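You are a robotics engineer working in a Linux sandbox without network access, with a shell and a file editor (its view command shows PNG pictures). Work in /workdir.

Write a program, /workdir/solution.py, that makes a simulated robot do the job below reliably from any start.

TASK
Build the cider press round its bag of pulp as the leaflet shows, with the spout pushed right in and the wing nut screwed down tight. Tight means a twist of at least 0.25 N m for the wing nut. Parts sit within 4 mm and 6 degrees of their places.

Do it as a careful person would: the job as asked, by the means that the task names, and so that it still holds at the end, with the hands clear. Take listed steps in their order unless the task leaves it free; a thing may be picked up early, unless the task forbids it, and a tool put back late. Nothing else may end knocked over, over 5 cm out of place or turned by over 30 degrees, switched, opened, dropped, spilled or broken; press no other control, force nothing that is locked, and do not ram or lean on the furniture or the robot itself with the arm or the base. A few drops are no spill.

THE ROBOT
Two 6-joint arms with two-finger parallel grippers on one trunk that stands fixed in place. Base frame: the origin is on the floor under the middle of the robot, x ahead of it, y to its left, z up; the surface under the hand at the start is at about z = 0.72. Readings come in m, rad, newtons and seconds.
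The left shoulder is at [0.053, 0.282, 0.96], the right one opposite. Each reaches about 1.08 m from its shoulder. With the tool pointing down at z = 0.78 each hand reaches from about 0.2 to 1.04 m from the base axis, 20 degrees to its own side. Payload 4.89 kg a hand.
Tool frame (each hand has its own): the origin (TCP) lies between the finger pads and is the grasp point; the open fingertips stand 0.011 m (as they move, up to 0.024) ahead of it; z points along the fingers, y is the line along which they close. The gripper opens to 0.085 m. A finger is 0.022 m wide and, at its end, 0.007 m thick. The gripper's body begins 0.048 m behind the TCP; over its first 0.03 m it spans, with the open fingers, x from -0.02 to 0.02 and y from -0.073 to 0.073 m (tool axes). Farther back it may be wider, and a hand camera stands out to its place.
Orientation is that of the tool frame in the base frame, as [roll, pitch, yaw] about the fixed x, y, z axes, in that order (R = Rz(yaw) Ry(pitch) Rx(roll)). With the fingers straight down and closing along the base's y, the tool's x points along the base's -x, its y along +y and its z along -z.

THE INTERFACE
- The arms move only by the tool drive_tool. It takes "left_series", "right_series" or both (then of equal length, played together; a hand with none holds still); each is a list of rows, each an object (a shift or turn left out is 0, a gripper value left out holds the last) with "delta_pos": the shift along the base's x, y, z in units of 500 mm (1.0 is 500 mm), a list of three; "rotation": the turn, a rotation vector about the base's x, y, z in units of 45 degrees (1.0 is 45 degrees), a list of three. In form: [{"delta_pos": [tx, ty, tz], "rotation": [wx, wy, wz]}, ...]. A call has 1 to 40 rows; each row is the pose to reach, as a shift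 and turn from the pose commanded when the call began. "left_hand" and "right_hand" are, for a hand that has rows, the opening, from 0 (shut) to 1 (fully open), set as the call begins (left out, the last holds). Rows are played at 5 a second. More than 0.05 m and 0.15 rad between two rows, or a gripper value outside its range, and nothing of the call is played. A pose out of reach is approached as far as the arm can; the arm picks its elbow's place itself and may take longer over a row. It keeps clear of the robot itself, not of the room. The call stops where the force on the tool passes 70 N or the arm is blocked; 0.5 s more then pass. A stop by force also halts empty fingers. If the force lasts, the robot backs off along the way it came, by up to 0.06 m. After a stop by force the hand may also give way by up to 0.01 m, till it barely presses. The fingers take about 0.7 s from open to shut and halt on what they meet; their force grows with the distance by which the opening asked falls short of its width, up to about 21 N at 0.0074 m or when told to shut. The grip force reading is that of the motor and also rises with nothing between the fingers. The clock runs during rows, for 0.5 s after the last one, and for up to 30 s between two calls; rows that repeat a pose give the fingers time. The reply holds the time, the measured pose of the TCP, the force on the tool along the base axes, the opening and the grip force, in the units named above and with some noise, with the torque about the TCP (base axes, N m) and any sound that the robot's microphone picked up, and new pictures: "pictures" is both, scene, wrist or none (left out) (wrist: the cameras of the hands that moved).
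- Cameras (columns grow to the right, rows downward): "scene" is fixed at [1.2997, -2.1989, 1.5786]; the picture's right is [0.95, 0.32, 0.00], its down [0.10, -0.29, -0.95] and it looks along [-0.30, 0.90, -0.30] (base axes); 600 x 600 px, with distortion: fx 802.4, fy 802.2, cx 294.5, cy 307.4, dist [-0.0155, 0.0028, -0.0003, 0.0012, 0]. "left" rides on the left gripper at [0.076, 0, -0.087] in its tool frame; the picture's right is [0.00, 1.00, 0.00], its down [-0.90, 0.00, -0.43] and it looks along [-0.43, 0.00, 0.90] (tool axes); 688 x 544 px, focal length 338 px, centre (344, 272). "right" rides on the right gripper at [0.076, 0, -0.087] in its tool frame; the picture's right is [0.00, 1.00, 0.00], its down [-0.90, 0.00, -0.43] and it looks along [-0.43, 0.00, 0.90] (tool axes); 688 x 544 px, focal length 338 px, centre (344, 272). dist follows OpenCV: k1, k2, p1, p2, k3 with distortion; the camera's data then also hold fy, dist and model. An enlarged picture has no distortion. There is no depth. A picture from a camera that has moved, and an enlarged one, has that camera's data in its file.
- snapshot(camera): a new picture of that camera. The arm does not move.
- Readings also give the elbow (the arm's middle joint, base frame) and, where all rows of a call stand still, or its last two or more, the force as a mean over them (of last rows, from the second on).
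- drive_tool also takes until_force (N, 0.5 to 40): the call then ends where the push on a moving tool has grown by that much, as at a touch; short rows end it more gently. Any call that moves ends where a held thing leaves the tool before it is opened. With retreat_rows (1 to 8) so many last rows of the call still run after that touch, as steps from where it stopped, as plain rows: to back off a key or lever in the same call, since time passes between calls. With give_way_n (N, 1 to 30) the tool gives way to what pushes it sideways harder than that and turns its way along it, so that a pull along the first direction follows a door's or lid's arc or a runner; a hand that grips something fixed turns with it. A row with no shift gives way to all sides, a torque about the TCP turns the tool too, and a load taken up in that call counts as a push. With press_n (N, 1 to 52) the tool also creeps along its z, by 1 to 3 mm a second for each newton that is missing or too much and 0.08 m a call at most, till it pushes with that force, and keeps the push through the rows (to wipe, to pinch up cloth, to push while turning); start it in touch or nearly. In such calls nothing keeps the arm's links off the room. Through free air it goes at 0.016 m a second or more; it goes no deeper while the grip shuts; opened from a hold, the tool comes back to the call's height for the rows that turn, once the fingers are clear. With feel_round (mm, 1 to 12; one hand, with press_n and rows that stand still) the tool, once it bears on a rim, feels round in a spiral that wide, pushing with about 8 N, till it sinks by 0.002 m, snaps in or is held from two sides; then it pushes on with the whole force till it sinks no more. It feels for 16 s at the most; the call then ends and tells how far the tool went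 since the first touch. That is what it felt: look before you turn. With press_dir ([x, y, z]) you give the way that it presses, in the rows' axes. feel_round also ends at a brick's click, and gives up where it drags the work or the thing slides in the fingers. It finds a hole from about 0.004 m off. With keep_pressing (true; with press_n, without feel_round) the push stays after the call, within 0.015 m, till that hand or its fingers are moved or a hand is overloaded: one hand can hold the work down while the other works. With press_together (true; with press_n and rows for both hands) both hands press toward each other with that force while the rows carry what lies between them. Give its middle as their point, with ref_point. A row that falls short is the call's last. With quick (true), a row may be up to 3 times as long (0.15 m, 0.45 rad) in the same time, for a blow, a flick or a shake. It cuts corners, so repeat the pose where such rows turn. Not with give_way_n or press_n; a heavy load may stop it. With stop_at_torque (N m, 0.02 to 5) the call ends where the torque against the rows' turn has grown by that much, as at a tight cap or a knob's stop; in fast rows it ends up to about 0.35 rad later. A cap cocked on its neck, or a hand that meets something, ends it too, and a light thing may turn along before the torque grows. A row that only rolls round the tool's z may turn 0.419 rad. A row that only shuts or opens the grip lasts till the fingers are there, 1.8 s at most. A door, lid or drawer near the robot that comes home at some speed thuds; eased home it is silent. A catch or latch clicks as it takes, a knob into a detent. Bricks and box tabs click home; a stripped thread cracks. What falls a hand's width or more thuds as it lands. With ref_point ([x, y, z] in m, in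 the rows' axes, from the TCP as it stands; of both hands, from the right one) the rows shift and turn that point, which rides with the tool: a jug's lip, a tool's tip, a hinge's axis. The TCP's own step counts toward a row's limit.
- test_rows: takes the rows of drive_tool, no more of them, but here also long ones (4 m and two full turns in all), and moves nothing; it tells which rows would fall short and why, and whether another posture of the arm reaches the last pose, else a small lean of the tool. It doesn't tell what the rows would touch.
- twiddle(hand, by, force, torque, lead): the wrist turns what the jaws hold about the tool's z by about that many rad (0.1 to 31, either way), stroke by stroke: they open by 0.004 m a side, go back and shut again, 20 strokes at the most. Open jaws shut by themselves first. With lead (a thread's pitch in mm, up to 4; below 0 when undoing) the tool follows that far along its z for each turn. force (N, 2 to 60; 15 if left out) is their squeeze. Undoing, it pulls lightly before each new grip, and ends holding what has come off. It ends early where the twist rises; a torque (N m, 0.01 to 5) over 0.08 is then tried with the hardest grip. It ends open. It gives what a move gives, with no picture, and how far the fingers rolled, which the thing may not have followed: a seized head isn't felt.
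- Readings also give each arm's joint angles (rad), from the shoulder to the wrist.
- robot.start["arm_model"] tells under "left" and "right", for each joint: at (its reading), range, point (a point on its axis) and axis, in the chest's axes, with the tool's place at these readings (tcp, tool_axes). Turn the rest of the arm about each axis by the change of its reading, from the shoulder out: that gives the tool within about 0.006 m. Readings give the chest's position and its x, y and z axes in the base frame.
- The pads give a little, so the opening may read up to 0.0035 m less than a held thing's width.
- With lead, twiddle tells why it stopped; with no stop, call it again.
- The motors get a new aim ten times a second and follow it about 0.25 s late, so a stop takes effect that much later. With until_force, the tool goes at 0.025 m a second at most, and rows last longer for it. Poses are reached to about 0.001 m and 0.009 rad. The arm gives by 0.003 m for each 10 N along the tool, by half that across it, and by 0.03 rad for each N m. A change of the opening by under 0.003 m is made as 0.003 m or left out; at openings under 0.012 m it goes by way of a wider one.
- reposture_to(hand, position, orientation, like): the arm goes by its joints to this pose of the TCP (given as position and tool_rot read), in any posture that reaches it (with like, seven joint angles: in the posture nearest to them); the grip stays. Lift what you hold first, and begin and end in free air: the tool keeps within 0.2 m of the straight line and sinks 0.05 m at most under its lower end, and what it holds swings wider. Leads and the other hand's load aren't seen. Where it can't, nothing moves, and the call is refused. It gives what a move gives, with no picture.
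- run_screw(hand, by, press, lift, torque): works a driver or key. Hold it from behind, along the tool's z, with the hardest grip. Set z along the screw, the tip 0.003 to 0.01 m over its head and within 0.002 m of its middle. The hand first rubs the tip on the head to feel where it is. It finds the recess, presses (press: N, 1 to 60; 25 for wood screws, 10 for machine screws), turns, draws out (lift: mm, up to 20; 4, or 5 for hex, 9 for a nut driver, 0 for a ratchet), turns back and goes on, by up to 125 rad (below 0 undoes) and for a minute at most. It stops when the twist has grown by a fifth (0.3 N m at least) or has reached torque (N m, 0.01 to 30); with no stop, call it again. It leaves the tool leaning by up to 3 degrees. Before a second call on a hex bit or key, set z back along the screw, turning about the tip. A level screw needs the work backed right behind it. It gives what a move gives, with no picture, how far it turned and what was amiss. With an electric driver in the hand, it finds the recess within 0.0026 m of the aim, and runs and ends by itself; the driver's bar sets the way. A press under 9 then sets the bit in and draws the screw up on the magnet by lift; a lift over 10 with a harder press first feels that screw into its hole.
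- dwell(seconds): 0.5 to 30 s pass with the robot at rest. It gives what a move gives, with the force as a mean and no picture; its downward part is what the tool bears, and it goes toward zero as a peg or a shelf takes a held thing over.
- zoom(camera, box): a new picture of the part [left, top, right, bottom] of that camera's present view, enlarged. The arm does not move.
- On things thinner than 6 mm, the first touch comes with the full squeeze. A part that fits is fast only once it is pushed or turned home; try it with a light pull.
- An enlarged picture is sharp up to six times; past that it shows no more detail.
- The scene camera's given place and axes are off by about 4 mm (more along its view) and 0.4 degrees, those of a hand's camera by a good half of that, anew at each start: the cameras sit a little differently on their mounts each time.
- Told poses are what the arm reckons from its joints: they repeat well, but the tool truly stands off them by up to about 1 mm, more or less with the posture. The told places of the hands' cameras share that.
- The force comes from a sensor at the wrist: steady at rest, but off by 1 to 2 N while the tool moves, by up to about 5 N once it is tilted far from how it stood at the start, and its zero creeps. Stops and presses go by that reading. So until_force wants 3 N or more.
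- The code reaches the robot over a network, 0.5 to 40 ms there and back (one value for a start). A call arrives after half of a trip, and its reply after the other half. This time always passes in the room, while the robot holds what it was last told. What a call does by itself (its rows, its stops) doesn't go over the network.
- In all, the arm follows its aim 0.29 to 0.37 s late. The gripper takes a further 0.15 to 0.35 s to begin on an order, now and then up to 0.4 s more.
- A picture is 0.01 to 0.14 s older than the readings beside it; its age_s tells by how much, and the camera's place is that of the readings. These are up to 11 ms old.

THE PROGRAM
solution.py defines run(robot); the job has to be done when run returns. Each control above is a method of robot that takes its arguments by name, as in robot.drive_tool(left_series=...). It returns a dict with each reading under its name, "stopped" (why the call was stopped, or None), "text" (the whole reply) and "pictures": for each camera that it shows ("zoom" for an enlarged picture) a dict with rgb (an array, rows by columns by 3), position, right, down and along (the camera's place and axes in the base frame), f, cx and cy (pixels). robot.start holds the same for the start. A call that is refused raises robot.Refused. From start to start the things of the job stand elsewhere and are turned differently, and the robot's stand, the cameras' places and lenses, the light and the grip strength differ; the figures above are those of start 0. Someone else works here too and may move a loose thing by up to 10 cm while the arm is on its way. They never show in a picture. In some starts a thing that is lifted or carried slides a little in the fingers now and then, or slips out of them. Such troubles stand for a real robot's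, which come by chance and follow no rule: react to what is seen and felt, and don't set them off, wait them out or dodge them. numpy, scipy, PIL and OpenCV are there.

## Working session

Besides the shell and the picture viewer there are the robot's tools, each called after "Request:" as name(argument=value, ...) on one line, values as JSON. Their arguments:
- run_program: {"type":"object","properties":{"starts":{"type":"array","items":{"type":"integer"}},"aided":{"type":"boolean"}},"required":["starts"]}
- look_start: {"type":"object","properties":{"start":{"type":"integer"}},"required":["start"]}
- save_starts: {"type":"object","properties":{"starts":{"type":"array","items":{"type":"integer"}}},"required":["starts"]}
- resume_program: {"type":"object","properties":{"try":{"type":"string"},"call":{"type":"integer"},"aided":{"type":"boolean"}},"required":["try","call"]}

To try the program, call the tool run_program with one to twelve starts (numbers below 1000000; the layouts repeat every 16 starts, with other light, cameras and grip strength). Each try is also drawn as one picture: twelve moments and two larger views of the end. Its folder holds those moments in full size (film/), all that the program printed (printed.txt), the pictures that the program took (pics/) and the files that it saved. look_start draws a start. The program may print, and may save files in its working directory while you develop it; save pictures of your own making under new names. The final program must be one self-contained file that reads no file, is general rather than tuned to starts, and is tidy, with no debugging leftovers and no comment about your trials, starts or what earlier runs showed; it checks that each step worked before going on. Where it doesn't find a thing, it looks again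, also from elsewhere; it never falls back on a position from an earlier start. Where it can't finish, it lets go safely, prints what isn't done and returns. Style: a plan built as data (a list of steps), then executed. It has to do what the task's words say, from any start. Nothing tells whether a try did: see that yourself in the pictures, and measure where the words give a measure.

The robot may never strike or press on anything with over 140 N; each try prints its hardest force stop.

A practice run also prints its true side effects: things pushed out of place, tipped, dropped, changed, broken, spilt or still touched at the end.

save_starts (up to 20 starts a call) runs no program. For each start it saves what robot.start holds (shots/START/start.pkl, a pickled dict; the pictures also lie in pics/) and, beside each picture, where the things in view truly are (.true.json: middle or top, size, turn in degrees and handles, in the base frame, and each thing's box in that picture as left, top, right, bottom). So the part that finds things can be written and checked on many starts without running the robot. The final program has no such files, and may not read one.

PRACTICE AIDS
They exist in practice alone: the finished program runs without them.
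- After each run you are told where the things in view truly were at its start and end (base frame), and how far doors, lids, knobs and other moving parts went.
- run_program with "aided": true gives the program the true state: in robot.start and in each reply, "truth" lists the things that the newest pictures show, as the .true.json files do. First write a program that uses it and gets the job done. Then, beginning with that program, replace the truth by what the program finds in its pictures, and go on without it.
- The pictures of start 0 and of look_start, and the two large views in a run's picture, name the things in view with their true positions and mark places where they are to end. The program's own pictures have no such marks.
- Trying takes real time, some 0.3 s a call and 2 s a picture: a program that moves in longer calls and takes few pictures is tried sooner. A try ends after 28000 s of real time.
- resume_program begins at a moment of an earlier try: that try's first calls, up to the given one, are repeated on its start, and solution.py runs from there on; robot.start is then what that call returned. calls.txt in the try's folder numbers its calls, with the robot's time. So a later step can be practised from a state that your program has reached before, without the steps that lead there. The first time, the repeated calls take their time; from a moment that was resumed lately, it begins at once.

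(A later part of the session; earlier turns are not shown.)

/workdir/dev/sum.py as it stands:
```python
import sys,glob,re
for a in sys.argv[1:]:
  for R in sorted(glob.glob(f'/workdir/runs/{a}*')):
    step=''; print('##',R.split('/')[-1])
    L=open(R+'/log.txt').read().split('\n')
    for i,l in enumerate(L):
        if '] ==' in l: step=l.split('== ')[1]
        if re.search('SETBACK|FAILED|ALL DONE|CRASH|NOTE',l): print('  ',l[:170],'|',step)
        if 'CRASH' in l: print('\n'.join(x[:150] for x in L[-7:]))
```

Request:
run_program(starts=[24,51,45,23])

```text
start 24: the program ran to its end; ended at 1152 s after 538 calls; force stops 0; side effects: none; picture: runs/025_start24/film.png
truly, at the start (base frame, m): press pan middle [0.533, -0.129, 0.84], turned 102.0 degrees; oak stave middle [0.519, -0.501, 0.79], turned 163.0 degrees; oak stave middle [0.536, -0.445, 0.79], turned 163.0 degrees; oak stave middle [0.553, -0.39, 0.79], turned 163.0 degrees; oak stave middle [0.57, -0.334, 0.79], turned 163.0 degrees; oak stave middle [0.474, -0.456, 0.79], turned 163.0 degrees; oak stave middle [0.491, -0.401, 0.79], turned 163.0 degrees; oak stave middle [0.508, -0.345, 0.79], turned 163.0 degrees; oak stave middle [0.556, 0.092, 0.79], turned -151.0 degrees; oak stave middle [0.528, 0.143, 0.79], turned -151.0 degrees; oak stave middle [0.5, 0.194, 0.79], turned -151.0 degrees; oak stave middle [0.472, 0.245, 0.79], turned -151.0 degrees; oak stave middle [0.492, 0.091, 0.79], turned -151.0 degrees; oak stave middle [0.465, 0.142, 0.79], turned -151.0 degrees; oak stave middle [0.437, 0.192, 0.79], turned -151.0 degrees; basket hoop middle [0.715, -0.464, 0.741], turned 3.0 degrees
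truly, at the end (base frame, m): press pan middle [0.526, -0.131, 0.84], turned 101.0 degrees; oak stave middle [0.446, -0.164, 0.834], turned -156.0 degrees; oak stave middle [0.466, -0.19, 0.834], turned -130.0 degrees; oak stave middle [0.495, -0.206, 0.834], turned -104.0 degrees; oak stave middle [0.529, -0.206, 0.834], turned -78.0 degrees; oak stave middle [0.559, -0.193, 0.834], turned -52.0 degrees; oak stave middle [0.58, -0.167, 0.834], turned -27.0 degrees; oak stave middle [0.589, -0.135, 0.834], turned -1.0 degrees; oak stave middle [0.469, -0.073, 0.834], turned 127.0 degrees; oak stave middle [0.447, -0.098, 0.834], turned -27.0 degrees; oak stave middle [0.499, -0.059, 0.834], turned -79.0 degrees; oak stave middle [0.439, -0.131, 0.834], turned 179.0 degrees; oak stave middle [0.582, -0.102, 0.834], turned -156.0 degrees; oak stave middle [0.562, -0.076, 0.834], turned -130.0 degrees; oak stave middle [0.532, -0.06, 0.834], turned -104.0 degrees; basket hoop middle [0.513, -0.132, 0.903], turned -78.0 degrees
Setback while trying to put the hoop over the staves: the hoop did not come up with the fingers.
ALL DONE

start 51: the program ran to its end; ended at 1198 s after 559 calls; force stops 0; side effects: none; picture: runs/025_start51/film.png
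truly, at the start (base frame, m): press pan middle [0.526, -0.144, 0.84], turned -89.0 degrees; oak stave middle [0.506, -0.504, 0.79], turned 166.0 degrees; oak stave middle [0.52, -0.448, 0.79], turned 166.0 degrees; oak stave middle [0.534, -0.392, 0.79], turned 166.0 degrees; oak stave middle [0.548, -0.336, 0.79], turned 166.0 degrees; oak stave middle [0.459, -0.463, 0.79], turned 166.0 degrees; oak stave middle [0.473, -0.407, 0.79], turned 166.0 degrees; oak stave middle [0.487, -0.35, 0.79], turned 166.0 degrees; oak stave middle [0.454, 0.092, 0.79], turned 154.0 degrees; oak stave middle [0.479, 0.144, 0.79], turned 154.0 degrees; oak stave middle [0.504, 0.196, 0.79], turned 154.0 degrees; oak stave middle [0.529, 0.249, 0.79], turned 154.0 degrees; oak stave middle [0.416, 0.142, 0.79], turned 154.0 degrees; oak stave middle [0.441, 0.194, 0.79], turned 154.0 degrees; oak stave middle [0.466, 0.247, 0.79], turned 154.0 degrees; basket hoop middle [0.705, -0.544, 0.741], turned 17.0 degrees
truly, at the end (base frame, m): press pan middle [0.533, -0.144, 0.84], turned -89.0 degrees; oak stave middle [0.472, -0.163, 0.834], turned -166.0 degrees; oak stave middle [0.488, -0.192, 0.834], turned -140.0 degrees; oak stave middle [0.514, -0.213, 0.834], turned 66.0 degrees; oak stave middle [0.547, -0.219, 0.834], turned 92.0 degrees; oak stave middle [0.579, -0.21, 0.834], turned 117.0 degrees; oak stave middle [0.605, -0.189, 0.834], turned 143.0 degrees; oak stave middle [0.619, -0.159, 0.834], turned 169.0 degrees; oak stave middle [0.576, -0.075, 0.834], turned 66.0 degrees; oak stave middle [0.618, -0.126, 0.834], turned -166.0 degrees; oak stave middle [0.543, -0.069, 0.834], turned 91.0 degrees; oak stave middle [0.511, -0.077, 0.834], turned 117.0 degrees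; oak stave middle [0.602, -0.096, 0.834], turned -140.0 degrees; oak stave middle [0.485, -0.099, 0.834], turned 143.0 degrees; oak stave middle [0.472, -0.129, 0.834], turned -11.0 degrees; basket hoop middle [0.544, -0.145, 0.903], turned -89.0 degrees
Setback while trying to push the spout into its socket: the spout slipped from the right hand.
Setback while trying to put the hoop over the staves: the hoop slipped from the right hand.
Setback while trying to slip the washer on the spindle: the washer slipped from the right hand.
ALL DONE

start 45: the program ran to its end; ended at 121 s after 87 calls; force stops 0; side effects: none; picture: runs/025_start45/film.png
truly, at the start (base frame, m): press pan middle [0.688, -0.184, 0.84], turned 104.0 degrees; oak stave middle [0.624, -0.592, 0.79], turned 180.0 degrees; oak stave middle [0.625, -0.534, 0.79], turned 180.0 degrees; oak stave middle [0.625, -0.476, 0.79], turned 180.0 degrees; oak stave middle [0.625, -0.418, 0.79], turned 180.0 degrees; oak stave middle [0.568, -0.563, 0.79], turned 180.0 degrees; oak stave middle [0.569, -0.505, 0.79], turned 180.0 degrees; oak stave middle [0.569, -0.447, 0.79], turned 180.0 degrees; oak stave middle [0.569, 0.034, 0.79], turned 165.0 degrees; oak stave middle [0.584, 0.09, 0.79], turned 165.0 degrees; oak stave middle [0.599, 0.146, 0.79], turned 165.0 degrees; oak stave middle [0.614, 0.202, 0.79], turned 165.0 degrees; oak stave middle [0.522, 0.076, 0.79], turned 165.0 degrees; oak stave middle [0.537, 0.132, 0.79], turned 165.0 degrees; oak stave middle [0.553, 0.188, 0.79], turned 165.0 degrees; basket hoop middle [0.803, -0.55, 0.741], turned -160.0 degrees
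truly, at the end (base frame, m): press pan middle [0.688, -0.184, 0.84], turned 104.0 degrees; oak stave middle [0.624, -0.592, 0.79], turned 180.0 degrees; oak stave middle [0.625, -0.534, 0.79], turned 180.0 degrees; oak stave middle [0.625, -0.476, 0.79], turned 180.0 degrees; oak stave middle [0.625, -0.418, 0.79], turned 180.0 degrees; oak stave middle [0.568, -0.563, 0.79], turned 180.0 degrees; oak stave middle [0.569, -0.505, 0.79], turned 180.0 degrees; oak stave middle [0.569, -0.447, 0.79], turned 180.0 degrees; oak stave middle [0.569, 0.034, 0.79], turned 165.0 degrees; oak stave middle [0.584, 0.09, 0.79], turned 165.0 degrees; oak stave middle [0.599, 0.146, 0.79], turned 165.0 degrees; oak stave middle [0.614, 0.202, 0.79], turned 165.0 degrees; oak stave middle [0.522, 0.076, 0.79], turned 165.0 degrees; oak stave middle [0.537, 0.132, 0.79], turned 165.0 degrees; oak stave middle [0.553, 0.188, 0.79], turned 165.0 degrees; basket hoop middle [0.803, -0.55, 0.741], turned -160.0 degrees
Setback while trying to calibrate the right camera: the pan is not where it was.
Setback while trying to calibrate the right camera: the pan cannot be made out.
Setback while trying to calibrate the right camera: the pan cannot be made out.
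Setback while trying to calibrate the right camera: the pan cannot be made out.
Setback while trying to calibrate the right camera: the pan cannot be made out.
FAILED calibrate the right camera

start 23: the program ran to its end; ended at 1155 s after 547 calls; force stops 0; side effects: none; picture: runs/025_start23/film.png
truly, at the start (base frame, m): press pan middle [0.568, -0.161, 0.84], turned -74.0 degrees; oak stave middle [0.539, -0.526, 0.79], turned -163.0 degrees; oak stave middle [0.522, -0.47, 0.79], turned -163.0 degrees; oak stave middle [0.505, -0.415, 0.79], turned -163.0 degrees; oak stave middle [0.488, -0.359, 0.79], turned -163.0 degrees; oak stave middle [0.477, -0.514, 0.79], turned -163.0 degrees; oak stave middle [0.46, -0.459, 0.79], turned -163.0 degrees; oak stave middle [0.443, -0.404, 0.79], turned -163.0 degrees; oak stave middle [0.451, 0.056, 0.79], turned 178.0 degrees; oak stave middle [0.453, 0.114, 0.79], turned 178.0 degrees; oak stave middle [0.454, 0.172, 0.79], turned 178.0 degrees; oak stave middle [0.456, 0.23, 0.79], turned 178.0 degrees; oak stave middle [0.396, 0.087, 0.79], turned 178.0 degrees; oak stave middle [0.398, 0.145, 0.79], turned 178.0 degrees; oak stave middle [0.399, 0.203, 0.79], turned 178.0 degrees; basket hoop middle [0.705, -0.628, 0.741], turned -24.0 degrees
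truly, at the end (base frame, m): press pan middle [0.572, -0.16, 0.84], turned -74.0 degrees; oak stave middle [0.519, -0.192, 0.834], turned -151.0 degrees; oak stave middle [0.572, -0.23, 0.834], turned -100.0 degrees; oak stave middle [0.605, -0.229, 0.834], turned -74.0 degrees; oak stave middle [0.653, -0.185, 0.834], turned -23.0 degrees; oak stave middle [0.541, -0.217, 0.834], turned -126.0 degrees; oak stave middle [0.515, -0.127, 0.834], turned -23.0 degrees; oak stave middle [0.509, -0.16, 0.834], turned -177.0 degrees; oak stave middle [0.564, -0.084, 0.834], turned -74.0 degrees; oak stave middle [0.597, -0.083, 0.834], turned -100.0 degrees; oak stave middle [0.659, -0.153, 0.834], turned 3.0 degrees; oak stave middle [0.535, -0.1, 0.834], turned -49.0 degrees; oak stave middle [0.634, -0.212, 0.834], turned 132.0 degrees; oak stave middle [0.627, -0.095, 0.834], turned 54.0 degrees; oak stave middle [0.65, -0.121, 0.834], turned -151.0 degrees; basket hoop middle [0.585, -0.157, 0.903], turned 106.0 degrees
Setback while trying to slip the plate on the spindle: the plate was not where it had been.
ALL DONE
```

```bash
cd /workdir; python dev/sum.py 025; cut -c1-220 runs/025_start45/log.txt | head -40; ls runs/025_start45 runs/025_start45/pics | head -70; sed -n '/def spot/,/def count_staves/p' src/50_bench.py
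```

```text
## 025_start23
   [343] SETBACK the plate was not where it had been  | slip the plate on the spindle
   [547] ALL DONE | take the hands clear
## 025_start24
   [312] SETBACK the hoop did not come up with the fingers  | put the hoop over the staves
   [538] ALL DONE | take the hands clear
## 025_start45
   [17] SETBACK the pan is not where it was  | calibrate the right camera
   [34] SETBACK the pan cannot be made out  | calibrate the right camera
   [51] SETBACK the pan cannot be made out  | calibrate the right camera
   [68] SETBACK the pan cannot be made out  | calibrate the right camera
   [85] SETBACK the pan cannot be made out  | calibrate the right camera
   [85] FAILED calibrate the right camera | calibrate the right camera
## 025_start51
   [66] SETBACK the spout slipped from the right hand  | push the spout into its socket
   [321] SETBACK the hoop slipped from the right hand  | put the hoop over the staves
   [385] SETBACK the washer slipped from the right hand  | slip the washer on the spindle
   [559] ALL DONE | take the hands clear
[0] == find the leaflet
[3] leaflet 0.9357 [483.7, -584.7, 720.0, 0.0, 0.0, 33.2]
[3] == find the pan
[6] spot pan right 0.7873 0.9333 0.8333 0.396 [678.1, -185.1, 720.0, -0.0, 0.0, 240.2]
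[6] == calibrate the right camera
[8] cal view right 0.9917 0.5809 [-0.6, -4.1, -2.7, -0.7, 3.0, -0.1]
[10] cal view right 0.7833 0.552 [1.3, -1.0, -1.4, -2.3, -0.8, -2.0]
[12] cal view right 1.0 0.578 [-0.9, 1.0, -3.6, 0.6, -1.0, 0.0]
[14] cal view right 0.075 0.0376 [16.5, -4.9, 13.4, -0.6, 1.3, -84.0]
[17] spot pan right 0.7922 0.9333 0.8333 0.396 [678.2, -185.2, 720.0, -0.0, 0.0, 240.0]
[17] SETBACK the pan is not where it was 
[21] view pan right 0.25 [-0.2, 1.4, -0.0, -0.0, 0.0, 0.1]
[24] spot pan right 0.7862 0.9333 0.8333 0.3873 [678.3, -185.2, 720.0, -0.0, 0.0, 239.8]
[26] view pan right 0.2917 [-0.2, 1.4, -0.0, 0.0, -0.0, -0.7]
[29] spot pan right 0.7947 0.9333 0.8333 0.3931 [678.2, -185.2, 720.0, -0.0, 0.0, 240.0]
[31] view pan right 0.2417 [-0.2, 1.4, -0.0, -0.0, 0.0, -0.9]
[34] spot pan right 0.7934 0.9333 0.8333 0.3786 [678.1, -184.9, 720.0, -0.0, 0.0, 240.2]
[34] SETBACK the pan cannot be made out 
[38] view pan right 0.2583 [-0.1, 1.0, -0.0, 0.0, -0.0, -0.9]
[41] spot pan right 0.7111 0.9417 0.8333 0.4104 [678.3, -185.2, 720.0, -0.0, 0.0, 239.7]
[43] view pan right 0.2583 [-0.6, 1.3, -0.0, -0.0, 0.0, -0.1]
[46] spot pan right 0.7201 0.9333 0.8333 0.4133 [678.2, -185.1, 720.0, -0.0, 0.0, 240.3]
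[48] view pan right 0.2667 [-0.4, 1.6, -0.0, -0.0, 0.0, -0.6]
[51] spot pan right 0.6766 0.9417 0.8333 0.3988 [678.1, -185.2, 720.0, -0.0, 0.0, 240.2]
[51] SETBACK the pan cannot be made out 
[55] view pan right 0.2333 [-0.1, 1.2, -0.0, 0.0, 0.0, -0.8]
[58] spot pan right 0.7454 0.9417 0.8333 0.396 [678.1, -185.0, 720.0, -0.0, 0.0, 240.0]
[60] view pan right 0.225 [0.1, 1.2, -0.0, -0.0, -0.0, -0.8]
[63] spot pan right 0.6796 0.9417 0.75 0.3844 [678.3, -185.4, 720.0, -0.0, 0.0, 240.0]
[65] view pan right 0.2583 [-0.2, 1.5, -0.0, -0.0, -0.0, -0.2]
[68] spot pan right 0.678 0.9417 0.8333 0.3902 [678.0, -185.2, 720.0, -0.0, 0.0, 240.1]
[68] SETBACK the pan cannot be made out 
[72] view pan right 0.275 [0.0, 1.5, -0.0, 0.0, 0.0, -0.7]
[75] spot pan right 0.7263 0.9333 0.8333 0.4017 [678.2, -185.5, 720.0, -0.0, 0.0, 239.8]
[77] view pan right 0.2333 [-0.3, 1.5, -0.0, 0.0, 0.0, -1.1]
[80] spot pan right 0.7824 0.9417 0.6667 0.4104 [678.2, -185.0, 720.0, -0.0, 0.0, 240.1]
[82] view pan right 0.275 [-0.4, 1.4, -0.0, 0.0, 0.0, -1.3]
[85] spot pan right 0.7851 0.9417 0.8333 0.4104 [678.3, -185.0, 720.0, -0.0, 0.0, 240.1]
[85] SETBACK the pan cannot be made out 
[85] FAILED calibrate the right camera
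runs/025_start45:
calls.txt
film
film.png
log.txt
m003_leaflet.jpg
m006_pan.jpg
m017_pan.jpg
m021_view.jpg
m024_pan.jpg
m026_view.jpg
m029_pan.jpg
m031_view.jpg
m034_pan.jpg
m038_view.jpg
m041_pan.jpg
m043_view.jpg
m046_pan.jpg
m048_view.jpg
m051_pan.jpg
m055_view.jpg
m058_pan.jpg
m060_view.jpg
m063_pan.jpg
m065_view.jpg
m068_pan.jpg
m072_view.jpg
m075_pan.jpg
m077_view.jpg
m080_pan.jpg
m082_view.jpg
m085_pan.jpg
marks.pkl
pics
printed.txt
solution.py
states.pkl
steps.txt
trace.txt

runs/025_start45/pics:
000_left.json
000_left.png
000_right.json
000_right.png
000_scene.json
000_scene.png
004_right.json
004_right.png
007_right.json
007_right.png
008_zoom.json
008_zoom.png
010_zoom.json
010_zoom.png
013_zoom.json
013_zoom.png
015_zoom.json
015_zoom.png
018_zoom.json
018_zoom.png
020_right.json
020_right.png
021_zoom.json
021_zoom.png
026_zoom.json
026_zoom.png
029_right.json
029_right.png
030_zoom.json
    def spot(self, hand, picture, kind, ignore):
        """Search the picture for a thing of that kind, and confirm it in an enlarged picture."""
        places = grid(*WORK_AREA, [self.table])
        places = places[picture.shows(picture.project(places), 10)]
        turn_step = None if kind.marks is not None or len(kind.turns) > 2 else 0.007 / kind.radius
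        taken = [thing for thing in self.things if thing not in ignore]
        for thing in taken:
            for x, y, _, radius in moved_balls(thing.pose, thing.kind.columns):
                places = places[np.hypot(places[:, 0] - x, places[:, 1] - y) > radius + 0.008]
        for merit, guess in sorted(search(picture, kind.outer, places, turn_step), key=lambda found: -found[0]):
            thing = Thing(kind, guess)
            if merit < 0.3 or not picture.shows(picture.project(thing.outline())).all():
                continue
            close = hand.look(apply(guess, np.vstack([dots(kind.radius, 0.0), dots(kind.radius, kind.height)])))
            thing.pose = settled(close, kind, guess, 0.004, find_turn=True)
            log('spot', kind.name, hand.side, merit, likeness(close, kind, thing.pose), close.colour_match(kind.outer, thing.pose, True), close.support(kind.shape, thing.pose), six(thing.pose))  #DEV
            mark(close, kind.shape, thing.pose, kind.name)  #DEV
            if likeness(close, kind, thing.pose) > {THE_PAN: 0.33, A_RACK: 0.33, THE_SPOUT: 0.7}.get(kind, 0.45):
                return thing
        return None

    @staticmethod
    def viewpoint(hand, place, distance, yaw, lean_in, lean_aside):
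        """A tool pose that points at the place, leaning in further if the reach demands it, or None."""
        centre = shift(*place) @ turn(z=hand.bearing(shift(*place)))
        views = (centre @ turn(lean_aside, -lean_in - more) @ turn(z=yaw) @ DOWN
                 @ shift(-0.01, 0, -distance / np.cos(lean_in + more) ** 0.5) for more in np.arange(0, 0.6, 0.05))
        return next((view for view in views if hand.ease(view) > 0.1), None)

    def pan_view(self, hand, yaw=0.0, lean_in=0.1, lean_aside=0.0):
        """A tool pose from which the whole pan shows above the fingers."""
        return self.viewpoint(hand, self.pan.pose[:3, 3] + (0, 0, RIM_HEIGHT), 0.25, yaw, lean_in, lean_aside)

    def view_pan(self, hand):
        """Look at the pan from above, and search for it if it is not where it was."""
        for _ in range(3):
            self.travel(hand, self.pan_view(hand), None if hand.load else FULL_OPENING)
            picture = hand.look(apply(self.pan.pose, dots(0.17, RIM_HEIGHT, 16)))
            pose = settled(picture, THE_PAN, self.pan.pose, 0.02, find_turn=True)
            log('view pan', hand.side, picture.support(RIM, pose), six(pose, self.pan.pose))  #DEV
            mark(picture, PAN, pose, 'view')  #DEV
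            if picture.support(RIM, pose) > 0.3:
                self.pan.pose = pose
                return
            self.survey(THE_PAN)
        raise Setback('the pan cannot be made out')

    def calibrate(self, hand):
        """Find how the camera truly sits on the hand, from views of the pan at several turns and leans."""
        pictures, edges = [], []
        for view in (self.pan_view(hand, *angles) for angles in CALIBRATION_VIEWS):
            if view is None:
                continue
            self.travel(hand, view, FULL_OPENING)
            picture = hand.look(apply(self.pan.pose, dots(0.15, RIM_HEIGHT, 16)))
            offsets = grid(span(0.016, 0.002), span(0.016, 0.002), span(0.012, 0.004), [0], [0], [0])
            pose = picture.best(PAN, self.pan.pose @ twist(offsets), 0.0015)
            pose = picture.fit(RIM, pose, [0.01, 0.01, 0.004, 0.004, 0.004, 1e-5])
            pose = picture.best(PAN, turned_copies(pose, 0.01, 0.08), 0.001)
            pose = picture.fit(PAN, pose, [0.01, 0.01, 0.004, 0.006, 0.006, 0.1], (0.002, 0.001, 0.0007))
            log('cal view', hand.side, picture.support(RIM, pose), picture.support(PAN, pose), six(pose, self.pan.pose))  #DEV
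            if picture.support(RIM, pose) < 0.3:
                self.survey(THE_PAN)
                raise Setback('the pan is not where it was')
            pictures.append(picture)
            edges.append(picture.edges(PAN, pose, 0.0007))
        # The unknowns, in units of their likely sizes: the mount, the pan, and the arm's error at each view.
        sizes = np.array([[0.003] * 3 + [0.005] * 3, [0.02, 0.02, 0.001, 1e-4, 1e-4, 0.1]]
                         + [[0.0002] * 3 + [0.0005] * 3] * len(pictures))
        level = shift(z=self.table - self.pan.pose[2, 3]) @ self.pan.pose

        def errors(unknowns):
            mount, moved, *strays = twist(unknowns.reshape(-1, 6) * sizes)
            misfits = [picture.misfit(found, level @ moved, picture.told @ stray @ mount)
                       for picture, found, stray in zip(pictures, edges, strays)]
            return np.concatenate([softened(np.concatenate(misfits), 0.7), unknowns])

        unknowns = least_squares(errors, np.zeros(sizes.size), max_nfev=40).x.reshape(-1, 6)
        log('cal', hand.side, unknowns[:2] * sizes[:2] * 1000, 'strays', abs(unknowns[2:]).max(0))  #DEV
        if len(pictures) < 3 or abs(unknowns[2:]).max() > 10:
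            self.survey(THE_PAN)
            raise Setback(f'the views of the {hand.side} camera do not agree')
        hand.correction, moved = twist(unknowns[:2] * sizes[:2])
        self.table += moved[2, 3] / 2
        self.pan.pose = shift(*(level @ moved)[:2, 3], self.table) @ turn(z=heading(level @ moved))

    def count_staves(self):
```

```bash
cd /workdir && cat dev/show.py; python dev/show.py 025_start45 2 1.0 pics/008_zoom.png pics/015_zoom.png pics/018_zoom.png pics/026_zoom.png; cat src/30_vision.py
```

```text
import sys,glob,cv2,numpy as np
run,n,sc=sys.argv[1],int(sys.argv[2]),float(sys.argv[3])
R=sorted(glob.glob(f'/workdir/runs/{run}*'),key=len)[0]
fs=[f for p in sys.argv[4:] for f in sorted(glob.glob(f'{R}/{p}'))]
ims=[cv2.resize(cv2.imread(f),(688,544)) for f in fs]
for i,f in zip(ims,fs): cv2.putText(i,f.split('/')[-1][:-4],(8,30),0,1,(0,255,255),2)
while len(ims)%n: ims.append(ims[0]*0)
W=np.vstack([np.hstack(ims[i:i+n]) for i in range(0,len(ims),n)])
cv2.imwrite('/workdir/pics/m1.png',cv2.resize(W,None,fx=sc,fy=sc,interpolation=cv2.INTER_AREA)); print(len(fs),W.shape)
4 (1088, 1376, 3)
# ---------------------------------------------------------------------------------------------
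# Pictures
# ---------------------------------------------------------------------------------------------

DIRECTIONS = 12
ON_TABLE = np.array([0.01, 0.01, 1e-5, 1e-5, 1e-5, 0.3])


def table_tint(rgb):
    """The colour cast of a camera, from a picture that is mostly table."""
    pixels = rgb[:300:4, ::4].reshape(-1, 3).astype(float)
    pixels = pixels[(pixels.min(1) > 50) & (pixels.max(1) < 245)]
    tints = pixels / pixels.mean(1, keepdims=True)
    tint = np.median(tints[np.ptp(tints, axis=1) < 0.35], axis=0)
    for _ in range(5):
        offsets = norm(tints - tint, axis=1)
        tint = np.median(tints[offsets <= np.quantile(offsets, 0.4)], axis=0)
    return tint


class Sight:
    """Finds the poses of shapes, given ways to score them and to measure their misfit."""

    def best(self, shape, poses, slack):
        return poses[self.scores(shape, poses, slack).argmax()]

    def fit(self, shape, guess, freedom=ON_TABLE, reaches=(0.003, 0.0015, 0.0008), frame=None, noise=0.0):
        """The pose that lays the outline on the edges; freedom is its likely error along frame's axes."""
        frame = guess if frame is None else frame
        local, step = inv(frame) @ guess, np.zeros(6)
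        weight = max(1.0, noise * self.scale(guess))
        for reach in reaches:
            edges = self.edges(shape, frame @ twist(step * freedom) @ local, reach)
            softness = max(0.5, reach * self.scale(guess) / 4)

            def errors(trial):
                misfit = self.misfit(edges, frame @ twist(trial * freedom) @ local)
                return np.concatenate([softened(misfit, softness) / weight, softened(trial, 2)])

            step = least_squares(errors, step, max_nfev=15).x
        return frame @ twist(step * freedom) @ local


class Picture(Sight):
    """A picture with its camera, in which outlines can be scored and fitted."""

    def __init__(self, data, tint, correction=np.eye(4)):
        axes = Rotation.from_matrix(np.array([data['right'], data['down'], data['along']]).T)
        self.told = pose_of(axes.as_matrix(), data['position'])
        self.camera = self.told @ correction
        self.focal, self.centre = data['f'], np.array([data['cx'], data['cy']]) - 0.5
        self.image = cv2.GaussianBlur((data['rgb'] / tint).astype(np.float32), (0, 0), 0.8)
        self.size = np.array(self.image.shape[1::-1])
        self.hsv = cv2.cvtColor(self.image, cv2.COLOR_RGB2HSV)
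        self.glare = data['rgb'].max(2) > 247
        self.masks, self.edge_maps = {}, {}
        self.call, self.tint = CALLS[0], tint  #DEV

    def project(self, points, camera=None):
        camera = self.camera if camera is None else camera
        local = np.tensordot(camera[:3, :3].T, np.moveaxis(points - camera[:3, 3], -1, 0), 1)
        return self.centre + np.moveaxis(local[:2] * (self.focal / np.maximum(local[2], 1e-3)), 0, -1)

    def shows(self, pixels, border=2):
        (columns, rows), (right, bottom) = np.moveaxis(pixels, -1, 0), self.size - 1 - border
        return (columns > border) & (columns < right) & (rows > border) & (rows < bottom)

    def scale(self, pose):
        """Pixels to a metre at the place of that pose."""
        return self.focal / max((pose[:3, 3] - self.camera[:3, 3]) @ self.camera[:3, 2], 0.05)

    def lookup(self, layers, pixels, *layer):
        shown = self.shows(pixels)
        columns, rows = (np.moveaxis(pixels, -1, 0) + 0.5).astype(int) * shown
        return layers[(*layer, rows, columns)] * shown

    def sampled(self, pixels):
        return cv2.remap(self.image, np.ascontiguousarray(pixels, np.float32), None, cv2.INTER_LINEAR)

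    def has_colour(self, colour, points):
        if colour not in self.masks:
            hue, saturation, value = cv2.split(self.hsv)
            hue = (hue + 60) % 360 - 60
            self.masks[colour] = ((hue >= colour[0]) & (hue <= colour[1]) & (saturation >= colour[2])
                                  & (saturation <= colour[3]) & (value > (60 if colour == GREY else 15)))
        return self.lookup(self.masks[colour], self.project(points))

    def may_have_colour(self, colour, points):
        """Whether the points have that colour, or are so bright that their colour is lost."""
        return self.has_colour(colour, points) | self.lookup(self.glare, self.project(points))

    def edge_map(self, slack):
        """For each direction, how clearly an edge runs that way within slack pixels of each pixel."""
        if slack not in self.edge_maps:
            soft = cv2.GaussianBlur(np.sqrt(self.image) * 20, (0, 0), max(0.5, min(slack / 3, 1.5)))
            gx, gy = (cv2.Sobel(soft, cv2.CV_32F, *order, scale=1 / 8) for order in ((1, 0), (0, 1)))
            xx, yy, xy = (gx * gx).mean(2), (gy * gy).mean(2), (gx * gy).mean(2)
            kernel = cv2.getStructuringElement(cv2.MORPH_ELLIPSE, (2 * slack + 1, 2 * slack + 1))
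            layers = []
            for angle in np.arange(DIRECTIONS) * 2 * np.pi / DIRECTIONS:
                across = ((yy - xx) * np.cos(angle) - 2 * xy * np.sin(angle)) / (xx + yy + 9)
                layer = np.maximum(across, 0).astype(np.float32) ** 2
                layers.append(0.5 * cv2.dilate(layer, kernel) + 0.5 * np.sqrt(abs(cv2.blur(layer, kernel.shape))))
            self.edge_maps[slack] = np.array(layers)
        return self.edge_maps[slack]

    def facing(self, shape, poses):
        """Which points of the outline bound a face that is turned to the camera, at each pose."""
        eyes = (inv(poses) @ self.camera[:, 3])[..., :3]
        normals = np.cross(shape.outline[:, 6:9], shape.outline[:, 3:6])
        heights = eyes @ normals.T - (normals * shape.outline[:, :3]).sum(1)
        return (heights > 0.12 * norm(eyes, axis=-1, keepdims=True)) | (not shape.solid)

    def colour_match(self, shape, poses, loose):
        faces = apply(poses, shape.faces)
        match = np.minimum(self.may_have_colour(shape.colour, faces).mean(-1),
                           4 * self.has_colour(shape.colour, faces).mean(-1) + (shape.colour in (GREY, STEEL)))
        if loose and shape.around is not None:
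            vivid = (*shape.colour[:2], min(1.8 * shape.colour[2], 0.3), shape.colour[3])
            match *= 1 - self.has_colour(vivid, apply(poses, shape.around)).mean(-1)
        return match

    def scores(self, shape, poses, slack, loose=False):
        """How well the shape's colour and edges match at each pose, give or take slack metres."""
        colour = self.colour_match(shape, poses, loose)
        scores = np.zeros(len(poses))
        likely = np.flatnonzero(colour >= max(0.25, 0.6 * colour.max()))
        if len(likely):
            edges = self.edge_map(int(np.clip(slack * self.scale(poses[likely[len(likely) // 2]]), 1, 8)))
            points, ahead = shape.outline[:, :3], shape.outline[:, :3] + 1e-3 * shape.outline[:, 6:9]
            for part in np.array_split(likely, 1 + len(likely) * len(points) // 400000):
                pixels = self.project(apply(poses[part], points))
                along = self.project(apply(poses[part], ahead)) - pixels
                layer = np.round(np.arctan2(along[..., 1], along[..., 0]) * DIRECTIONS / np.pi).astype(int)
                seen = self.facing(shape, poses[part]) + 1e-6
                clarity = np.average(self.lookup(edges, pixels, layer % DIRECTIONS), axis=1, weights=seen)
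                scores[part] = clarity * (0.5 + 0.5 * colour[part])
        return scores

    def edges(self, shape, pose, reach):
        """The outline's points that have an edge within reach metres, with its pixels and normals."""
        outline = placed(pose, shape.outline)
        points, inward = outline[:, :3], outline[:, 3:6]
        pixels = self.project(points)
        along = self.project(points + 1e-4 * outline[:, 6:9]) - pixels
        along /= norm(along, axis=1, keepdims=True) + 1e-12
        normals = along[:, ::-1] * (1, -1)
        normals *= np.sign(((self.project(points + 1e-4 * inward) - pixels) * normals).sum(1))[:, None]
        scale = self.scale(shift(*points.mean(0)))
        half = max(1.5, reach * scale)
        steps = span(half + 1, 0.5)
        samples = (pixels[:, None, None] + steps[:, None, None] * normals[:, None, None]
                   + span(2, 1.0)[:, None] * along[:, None, None]).reshape(len(points), -1, 2)
        profile = self.sampled(samples).reshape(len(points), len(steps), -1, 3).mean(2)
        change = profile[:, 2:] - profile[:, :-2]
        strength = np.where(outline[:, 9:] > 0, change.sum(2) / np.sqrt(3), norm(change, axis=2))
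        before, here, after = strength[:, :-2], strength[:, 1:-1], strength[:, 2:]
        merit = np.sqrt(np.maximum(here, 0)) * (1 - 0.5 * (steps[2:-2] / half) ** 2)
        merit *= (here >= before) & (here > after) & (here > 4)
        pick = np.arange(len(points)), merit.argmax(1)
        bend = np.minimum(before[pick] - 2 * here[pick] + after[pick], -1e-6)
        offsets = steps[2:-2][pick[1]] + 0.5 * np.clip(0.5 * (before[pick] - after[pick]) / bend, -1, 1)
        on_face = points + inward * (offsets / scale + max(0.001, 2 / scale))[:, None]
        good = (merit[pick] > 0) & self.shows(pixels, half + 2) & self.may_have_colour(shape.colour, on_face)
        good &= self.facing(shape, pose)
        return shape.outline[good, :3], (pixels + offsets[:, None] * normals)[good], normals[good]

    def misfit(self, edges, pose, camera=None):
        points, pixels, normals = edges
        return ((self.project(apply(pose, points), camera) - pixels) * normals).sum(1)

    def support(self, shape, pose, tolerance=0.0004):
        """The share of the outline that lies on edges of the picture."""
        errors = self.misfit(self.edges(shape, pose, 2 * tolerance), pose)
        return (abs(errors) < max(0.7, tolerance * self.scale(pose))).sum() / max(1, self.facing(shape, pose).sum())


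class Views(Sight):
    """Pictures of one place from several sides; a thing may be hidden in some of them."""

    def __init__(self, pictures):
        self.pictures = pictures

    def scale(self, pose):
        return np.mean([picture.scale(pose) for picture in self.pictures])

    def votes(self, colour, points):
        """In how many of the pictures each point has that colour."""
        return sum(picture.has_colour(colour, points).astype(int) for picture in self.pictures)

    def scores(self, shape, poses, slack):
        scores = np.sort([picture.scores(shape, poses, slack) for picture in self.pictures], axis=0)
        return (scores[-2] + scores.mean(0)) / 2

    def edges(self, shape, pose, reach):
        return [picture.edges(shape, pose, reach) for picture in self.pictures]

    def misfit(self, edges, pose):
        return np.concatenate([picture.misfit(found, pose) for picture, found in zip(self.pictures, edges)])

    def support(self, shape, pose, tolerance):
        shares = np.sort([picture.support(shape, pose, tolerance) for picture in self.pictures])
        return (shares[-2] + shares.mean()) / 2


def softened(errors, softness):
    """Errors whose squares grow only slowly past softness, so that stray edges count little."""
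    return np.sign(errors) * softness * np.sqrt(np.log1p((errors / softness) ** 2))


def turned_copies(pose, step, half=np.pi):
    return pose @ twist(grid([0], [0], [0], [0], [0], span(half, step)))


def nearby(pose, half, step, half_turn=0.0, turn_step=1.0):
    return pose @ twist(grid(span(half, step), span(half, step), [0], [0], [0], span(half_turn, turn_step)))


def search(picture, shape, places, turn_step=None, count=3):
    """The best few poses of a shape that stands upright at any of the places, each with its merit."""
    poses = twist(np.c_[places, np.zeros_like(places)])
    if turn_step:
        poses = poses[picture.has_colour(shape.colour, places + (0, 0, shape.faces[:, 2].mean()))]
        poses = (poses[:, None] @ turned_copies(np.eye(4), turn_step)).reshape(-1, 4, 4)
    if not len(poses):
        return []
    scores, found = picture.scores(shape, poses, 0.003, loose=True), []
    while len(found) < count and scores.max() > 0.2:
        best = poses[scores.argmax()]
        scores[norm(poses[:, :2, 3] - best[:2, 3], axis=1) < 0.04] = 0
        best = picture.best(shape, nearby(best, 0.004, 0.001, turn_step or 0.0, (turn_step or 4.0) / 4), 0.001)
        best = picture.fit(shape, best, reaches=(0.002, 0.001))
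        found.append((picture.scores(shape, best[None], 0.001, loose=True)[0], best))
    return found
```

View /workdir/pics/m1.png

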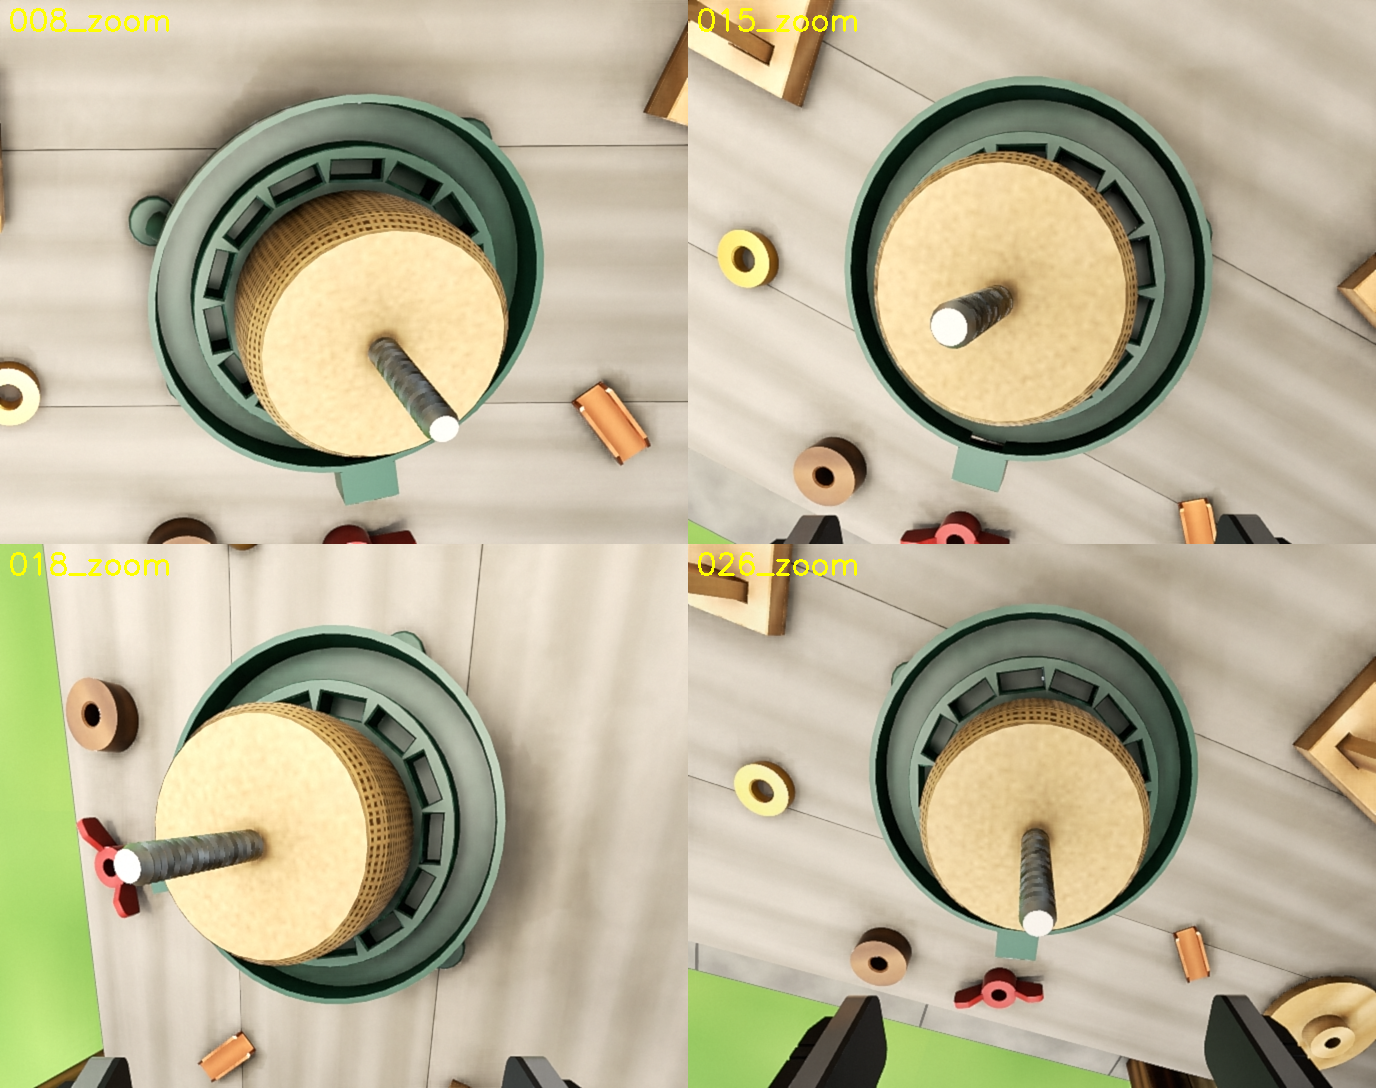

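```bash
cd /workdir && sed -n 1,60p src/20_shapes.py; grep -n "^RIM\|^PAN\|^SOCKET" -A3 src/20_shapes.py | head -60; cat dev/gl.py; grep -n "zoom" runs/025_start45/calls.txt | head -8 | cut -c1-150
```

```text
# ---------------------------------------------------------------------------------------------
# The parts
# ---------------------------------------------------------------------------------------------

NOMINAL_TABLE = 0.72
RIM_RADIUS, RIM_HEIGHT = 0.115, 0.070
SPINDLE_HEIGHT, BAG_HEIGHT = 0.241, 0.150
POCKET_COUNT, POCKET_RADIUS, POCKET_FLOOR = 14, 0.075, 0.050
SOCKET_MOUTH, SOCKET_DEPTH, SOCKET_WIDTH = 0.141, 0.0273, 0.035
STAVE_THICKNESS, STAVE_WIDTH, STAVE_LENGTH = 0.010, 0.027, 0.128
SPOUT_LENGTH, SPOUT_WIDTH, SPOUT_HEIGHT = 0.066, 0.024, 0.0138
SPOUT_FLOOR = 0.0514
HOOP_HEIGHT, TAB_RADIUS, TAB_TOP = 0.019, 0.0815, 0.043
RACK_HEIGHT, RACK_FLOOR = 0.0275, 0.006
RACK_SLOTS = ([(0.028, y) for y in (-0.087, -0.029, 0.029, 0.087)]
              + [(-0.028, y) for y in (-0.058, 0.0, 0.058)])

# Hue from, hue to (degrees), least and most saturation, with the table taken as grey.
GREEN = (115, 195, 0.08, 1.0)
RED = (-25, 10, 0.30, 1.0)
COPPER = (4, 52, 0.22, 1.0)
BROWN = (10, 35, 0.20, 1.0)
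WOOD = (20, 66, 0.10, 1.0)
OAK = (15, 66, 0.17, 1.0)
BRASS = (36, 100, 0.10, 1.0)
GREY = (-60, 300, 0.0, 0.3)
GLARING_COPPER = (4, 70, 0.1, 1.0)
STEEL = (-60, 300, 0.0, 0.35)

# An outline has a row for each point on an edge: its place, the direction onto the face that the
# edge bounds, the edge's own direction, and 1 where that face is the brighter side (0: either).
# Faces are points that have the part's colour, and points around a loose part do not.
# A solid shape has the edges of all its faces, of which a camera sees some.
Shape = namedtuple('Shape', 'outline faces colour around solid', defaults=[None, False])


def circle(radius, height, count, hole=False, start=0.0, end=2 * np.pi):
    angles = np.linspace(start, end, count, endpoint=False)
    out = np.c_[np.cos(angles), np.sin(angles), np.zeros(count)]
    inward = out if hole else -out
    return np.c_[out * radius + (0, 0, height), inward, np.cross(inward, (0, 0, 1)), np.full(count, float(hole))]


def line(start, end, count, bright=0, facing=(0, 0, 1)):
    """An edge with its face on the left, as seen from the side that the face looks to."""
    start, end = np.array(start, float), np.array(end, float)
    along = (end - start) / norm(end - start)
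    points = start + np.linspace(0.12, 0.88, count)[:, None] * (end - start)
    return np.c_[points, np.tile([*np.cross(facing, along), *along, bright], (count, 1))]


def rectangle(size_x, size_y, height, counts, hole=False, bright=0):
    corners = [(x * size_x / 2, y * size_y / 2, height) for x, y in ((-1, -1), (1, -1), (1, 1), (-1, 1))]
    sides = [(corners[k], corners[(k + 1) % 4]) for k in range(4)]
    return np.vstack([line(*(side[::-1] if hole else side), counts[k % 2], bright or hole)
                      for k, side in enumerate(sides)])


def placed(pose, outline):
    rotation = pose[:3, :3].T
6:RIM_RADIUS, RIM_HEIGHT = 0.115, 0.070
7-SPINDLE_HEIGHT, BAG_HEIGHT = 0.241, 0.150
8-POCKET_COUNT, POCKET_RADIUS, POCKET_FLOOR = 14, 0.075, 0.050
9:SOCKET_MOUTH, SOCKET_DEPTH, SOCKET_WIDTH = 0.141, 0.0273, 0.035
10-STAVE_THICKNESS, STAVE_WIDTH, STAVE_LENGTH = 0.010, 0.027, 0.128
11-SPOUT_LENGTH, SPOUT_WIDTH, SPOUT_HEIGHT = 0.066, 0.024, 0.0138
12-SPOUT_FLOOR = 0.0514
--
111:RIM = Shape(np.vstack([circle(0.1149, RIM_HEIGHT, 60, start=0.2, end=6.1), circle(0.1107, RIM_HEIGHT, 60, True)]),
112-            dots(0.105, RIM_HEIGHT - 0.008, 12), GREEN)
113:SOCKET = np.vstack([with_mirrored(line((0.116, -0.0175, RIM_HEIGHT), (0.14, -0.0175, RIM_HEIGHT), 10)),
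114-                    line((0.14, -0.0175, RIM_HEIGHT), (0.14, 0.0175, RIM_HEIGHT), 10)])
115-POCKETS = np.vstack([placed(pocket(k), rectangle(0.013, 0.030, RIM_HEIGHT - POCKET_FLOOR, (3, 4), hole=True))
116-                     for k in range(POCKET_COUNT)])
117:PAN = Shape(np.vstack([RIM.outline, SOCKET, POCKETS]), grid([0.122, 0.134], [-0.011, 0.011], [RIM_HEIGHT]), GREEN)
118-
119-STAVE_TOP = Shape(np.vstack([rectangle(0.007, 0.024, STAVE_LENGTH, (4, 10)),
120-                             rectangle(STAVE_THICKNESS, STAVE_WIDTH, STAVE_LENGTH - 0.0015, (4, 10))]),
# regression of the checks under other exposure: gl.py RUN TARGET_MEDIAN [tint factor]
import sys; sys.path.insert(0,'/workdir/dev')
from off import *
import collections
def log(*a): pass
import off; off.log=log
run=sys.argv[1]; target=float(sys.argv[2]); tf=float(sys.argv[3]) if len(sys.argv)>3 else 1
st=pickle.load(open('/workdir/dev/starts/%s.pkl'%run.split('start')[1],'rb'))
rgb=st['pictures']['right']['rgb']; gain=target/np.median(rgb[:280].reshape(-1,3).mean(1)) if target else 1
K={k.name:k for k in vars(off).values() if isinstance(k,Kind)}
res=collections.defaultdict(list); rng=np.random.default_rng(0); cnt=collections.Counter()
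for m in marks(run):
    tag=m['tag']; cnt[tag]+=1
    if tag in('pan','close stave','set stave','held stave') and cnt[tag]%3: continue
    if tag=='nut' and cnt[tag]%3: continue
    f=picfile(run,m['call']); d=json.load(open(f[:-4]+'.json')); raw=cv2.imread(f)[:,:,::-1].copy()
    def pic(g,t):
        d['rgb']=np.clip(raw*g,0,255).astype(np.uint8); p=Picture(d,m['tint']*(t**0.5,1,t**-0.5)); p.camera=m['camera']; return p
    p=pic(gain,tf); pose=m['pose']; guess=pose@shift(*rng.normal(size=2)*0.001); w=tag.split(' ',1)
    if tag in K and tag!='leaflet' and not (tag=='pan' and cnt[tag]>1):
        k=K[tag]
        if likeness(pic(1,1),k,pose)<0.33: continue
        q=settled(p,k,guess,0.004,True); s=likeness(p,k,q); tag='spot '+tag
    elif w[0] in('close','set'):
        k=K[w[1]]; q=settled(p,k,guess,0.004); s=p.support(k.outer,q,0.0006)
    elif w[0]=='held':
        k=K[w[1]]; sh=k.held or k.shape; q=p.fit(sh,pose); s=p.support(sh,q,0.0006)
    elif tag in('pan','view'): q=p.fit(PAN,guess); s=p.support(RIM,q)
    elif tag=='socket': q=pose; s=p.support(THE_PAN.marks,q)
    elif tag=='spout in': q=pose; s=p.support(SPOUT_END,q,0.0006)
    elif tag=='nut': q=p.fit(NUT,guess); s=p.support(NUT,q)
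    elif tag=='leaflet': q=pose; s=p.support(LEAFLET,q,0.003)
    else: continue
    res[tag].append((s,norm((q-pose)[:3,3])*1000))
print(run,'gain %.2f'%gain,' | '.join('%s %.2f%s'%(t,min(x[0] for x in v),' E%.1f'%max(x[1] for x in v) if max(x[1] for x in v)>0.5 else '') for t,v in res.items()))
6:6 12.8 s zoom
8:8 17.2 s zoom
10:10 20.5 s zoom
12:12 24.1 s zoom
14:14 27.4 s zoom
17:17 31.9 s zoom
21:21 37.0 s zoom
24:24 40.4 s zoom
```

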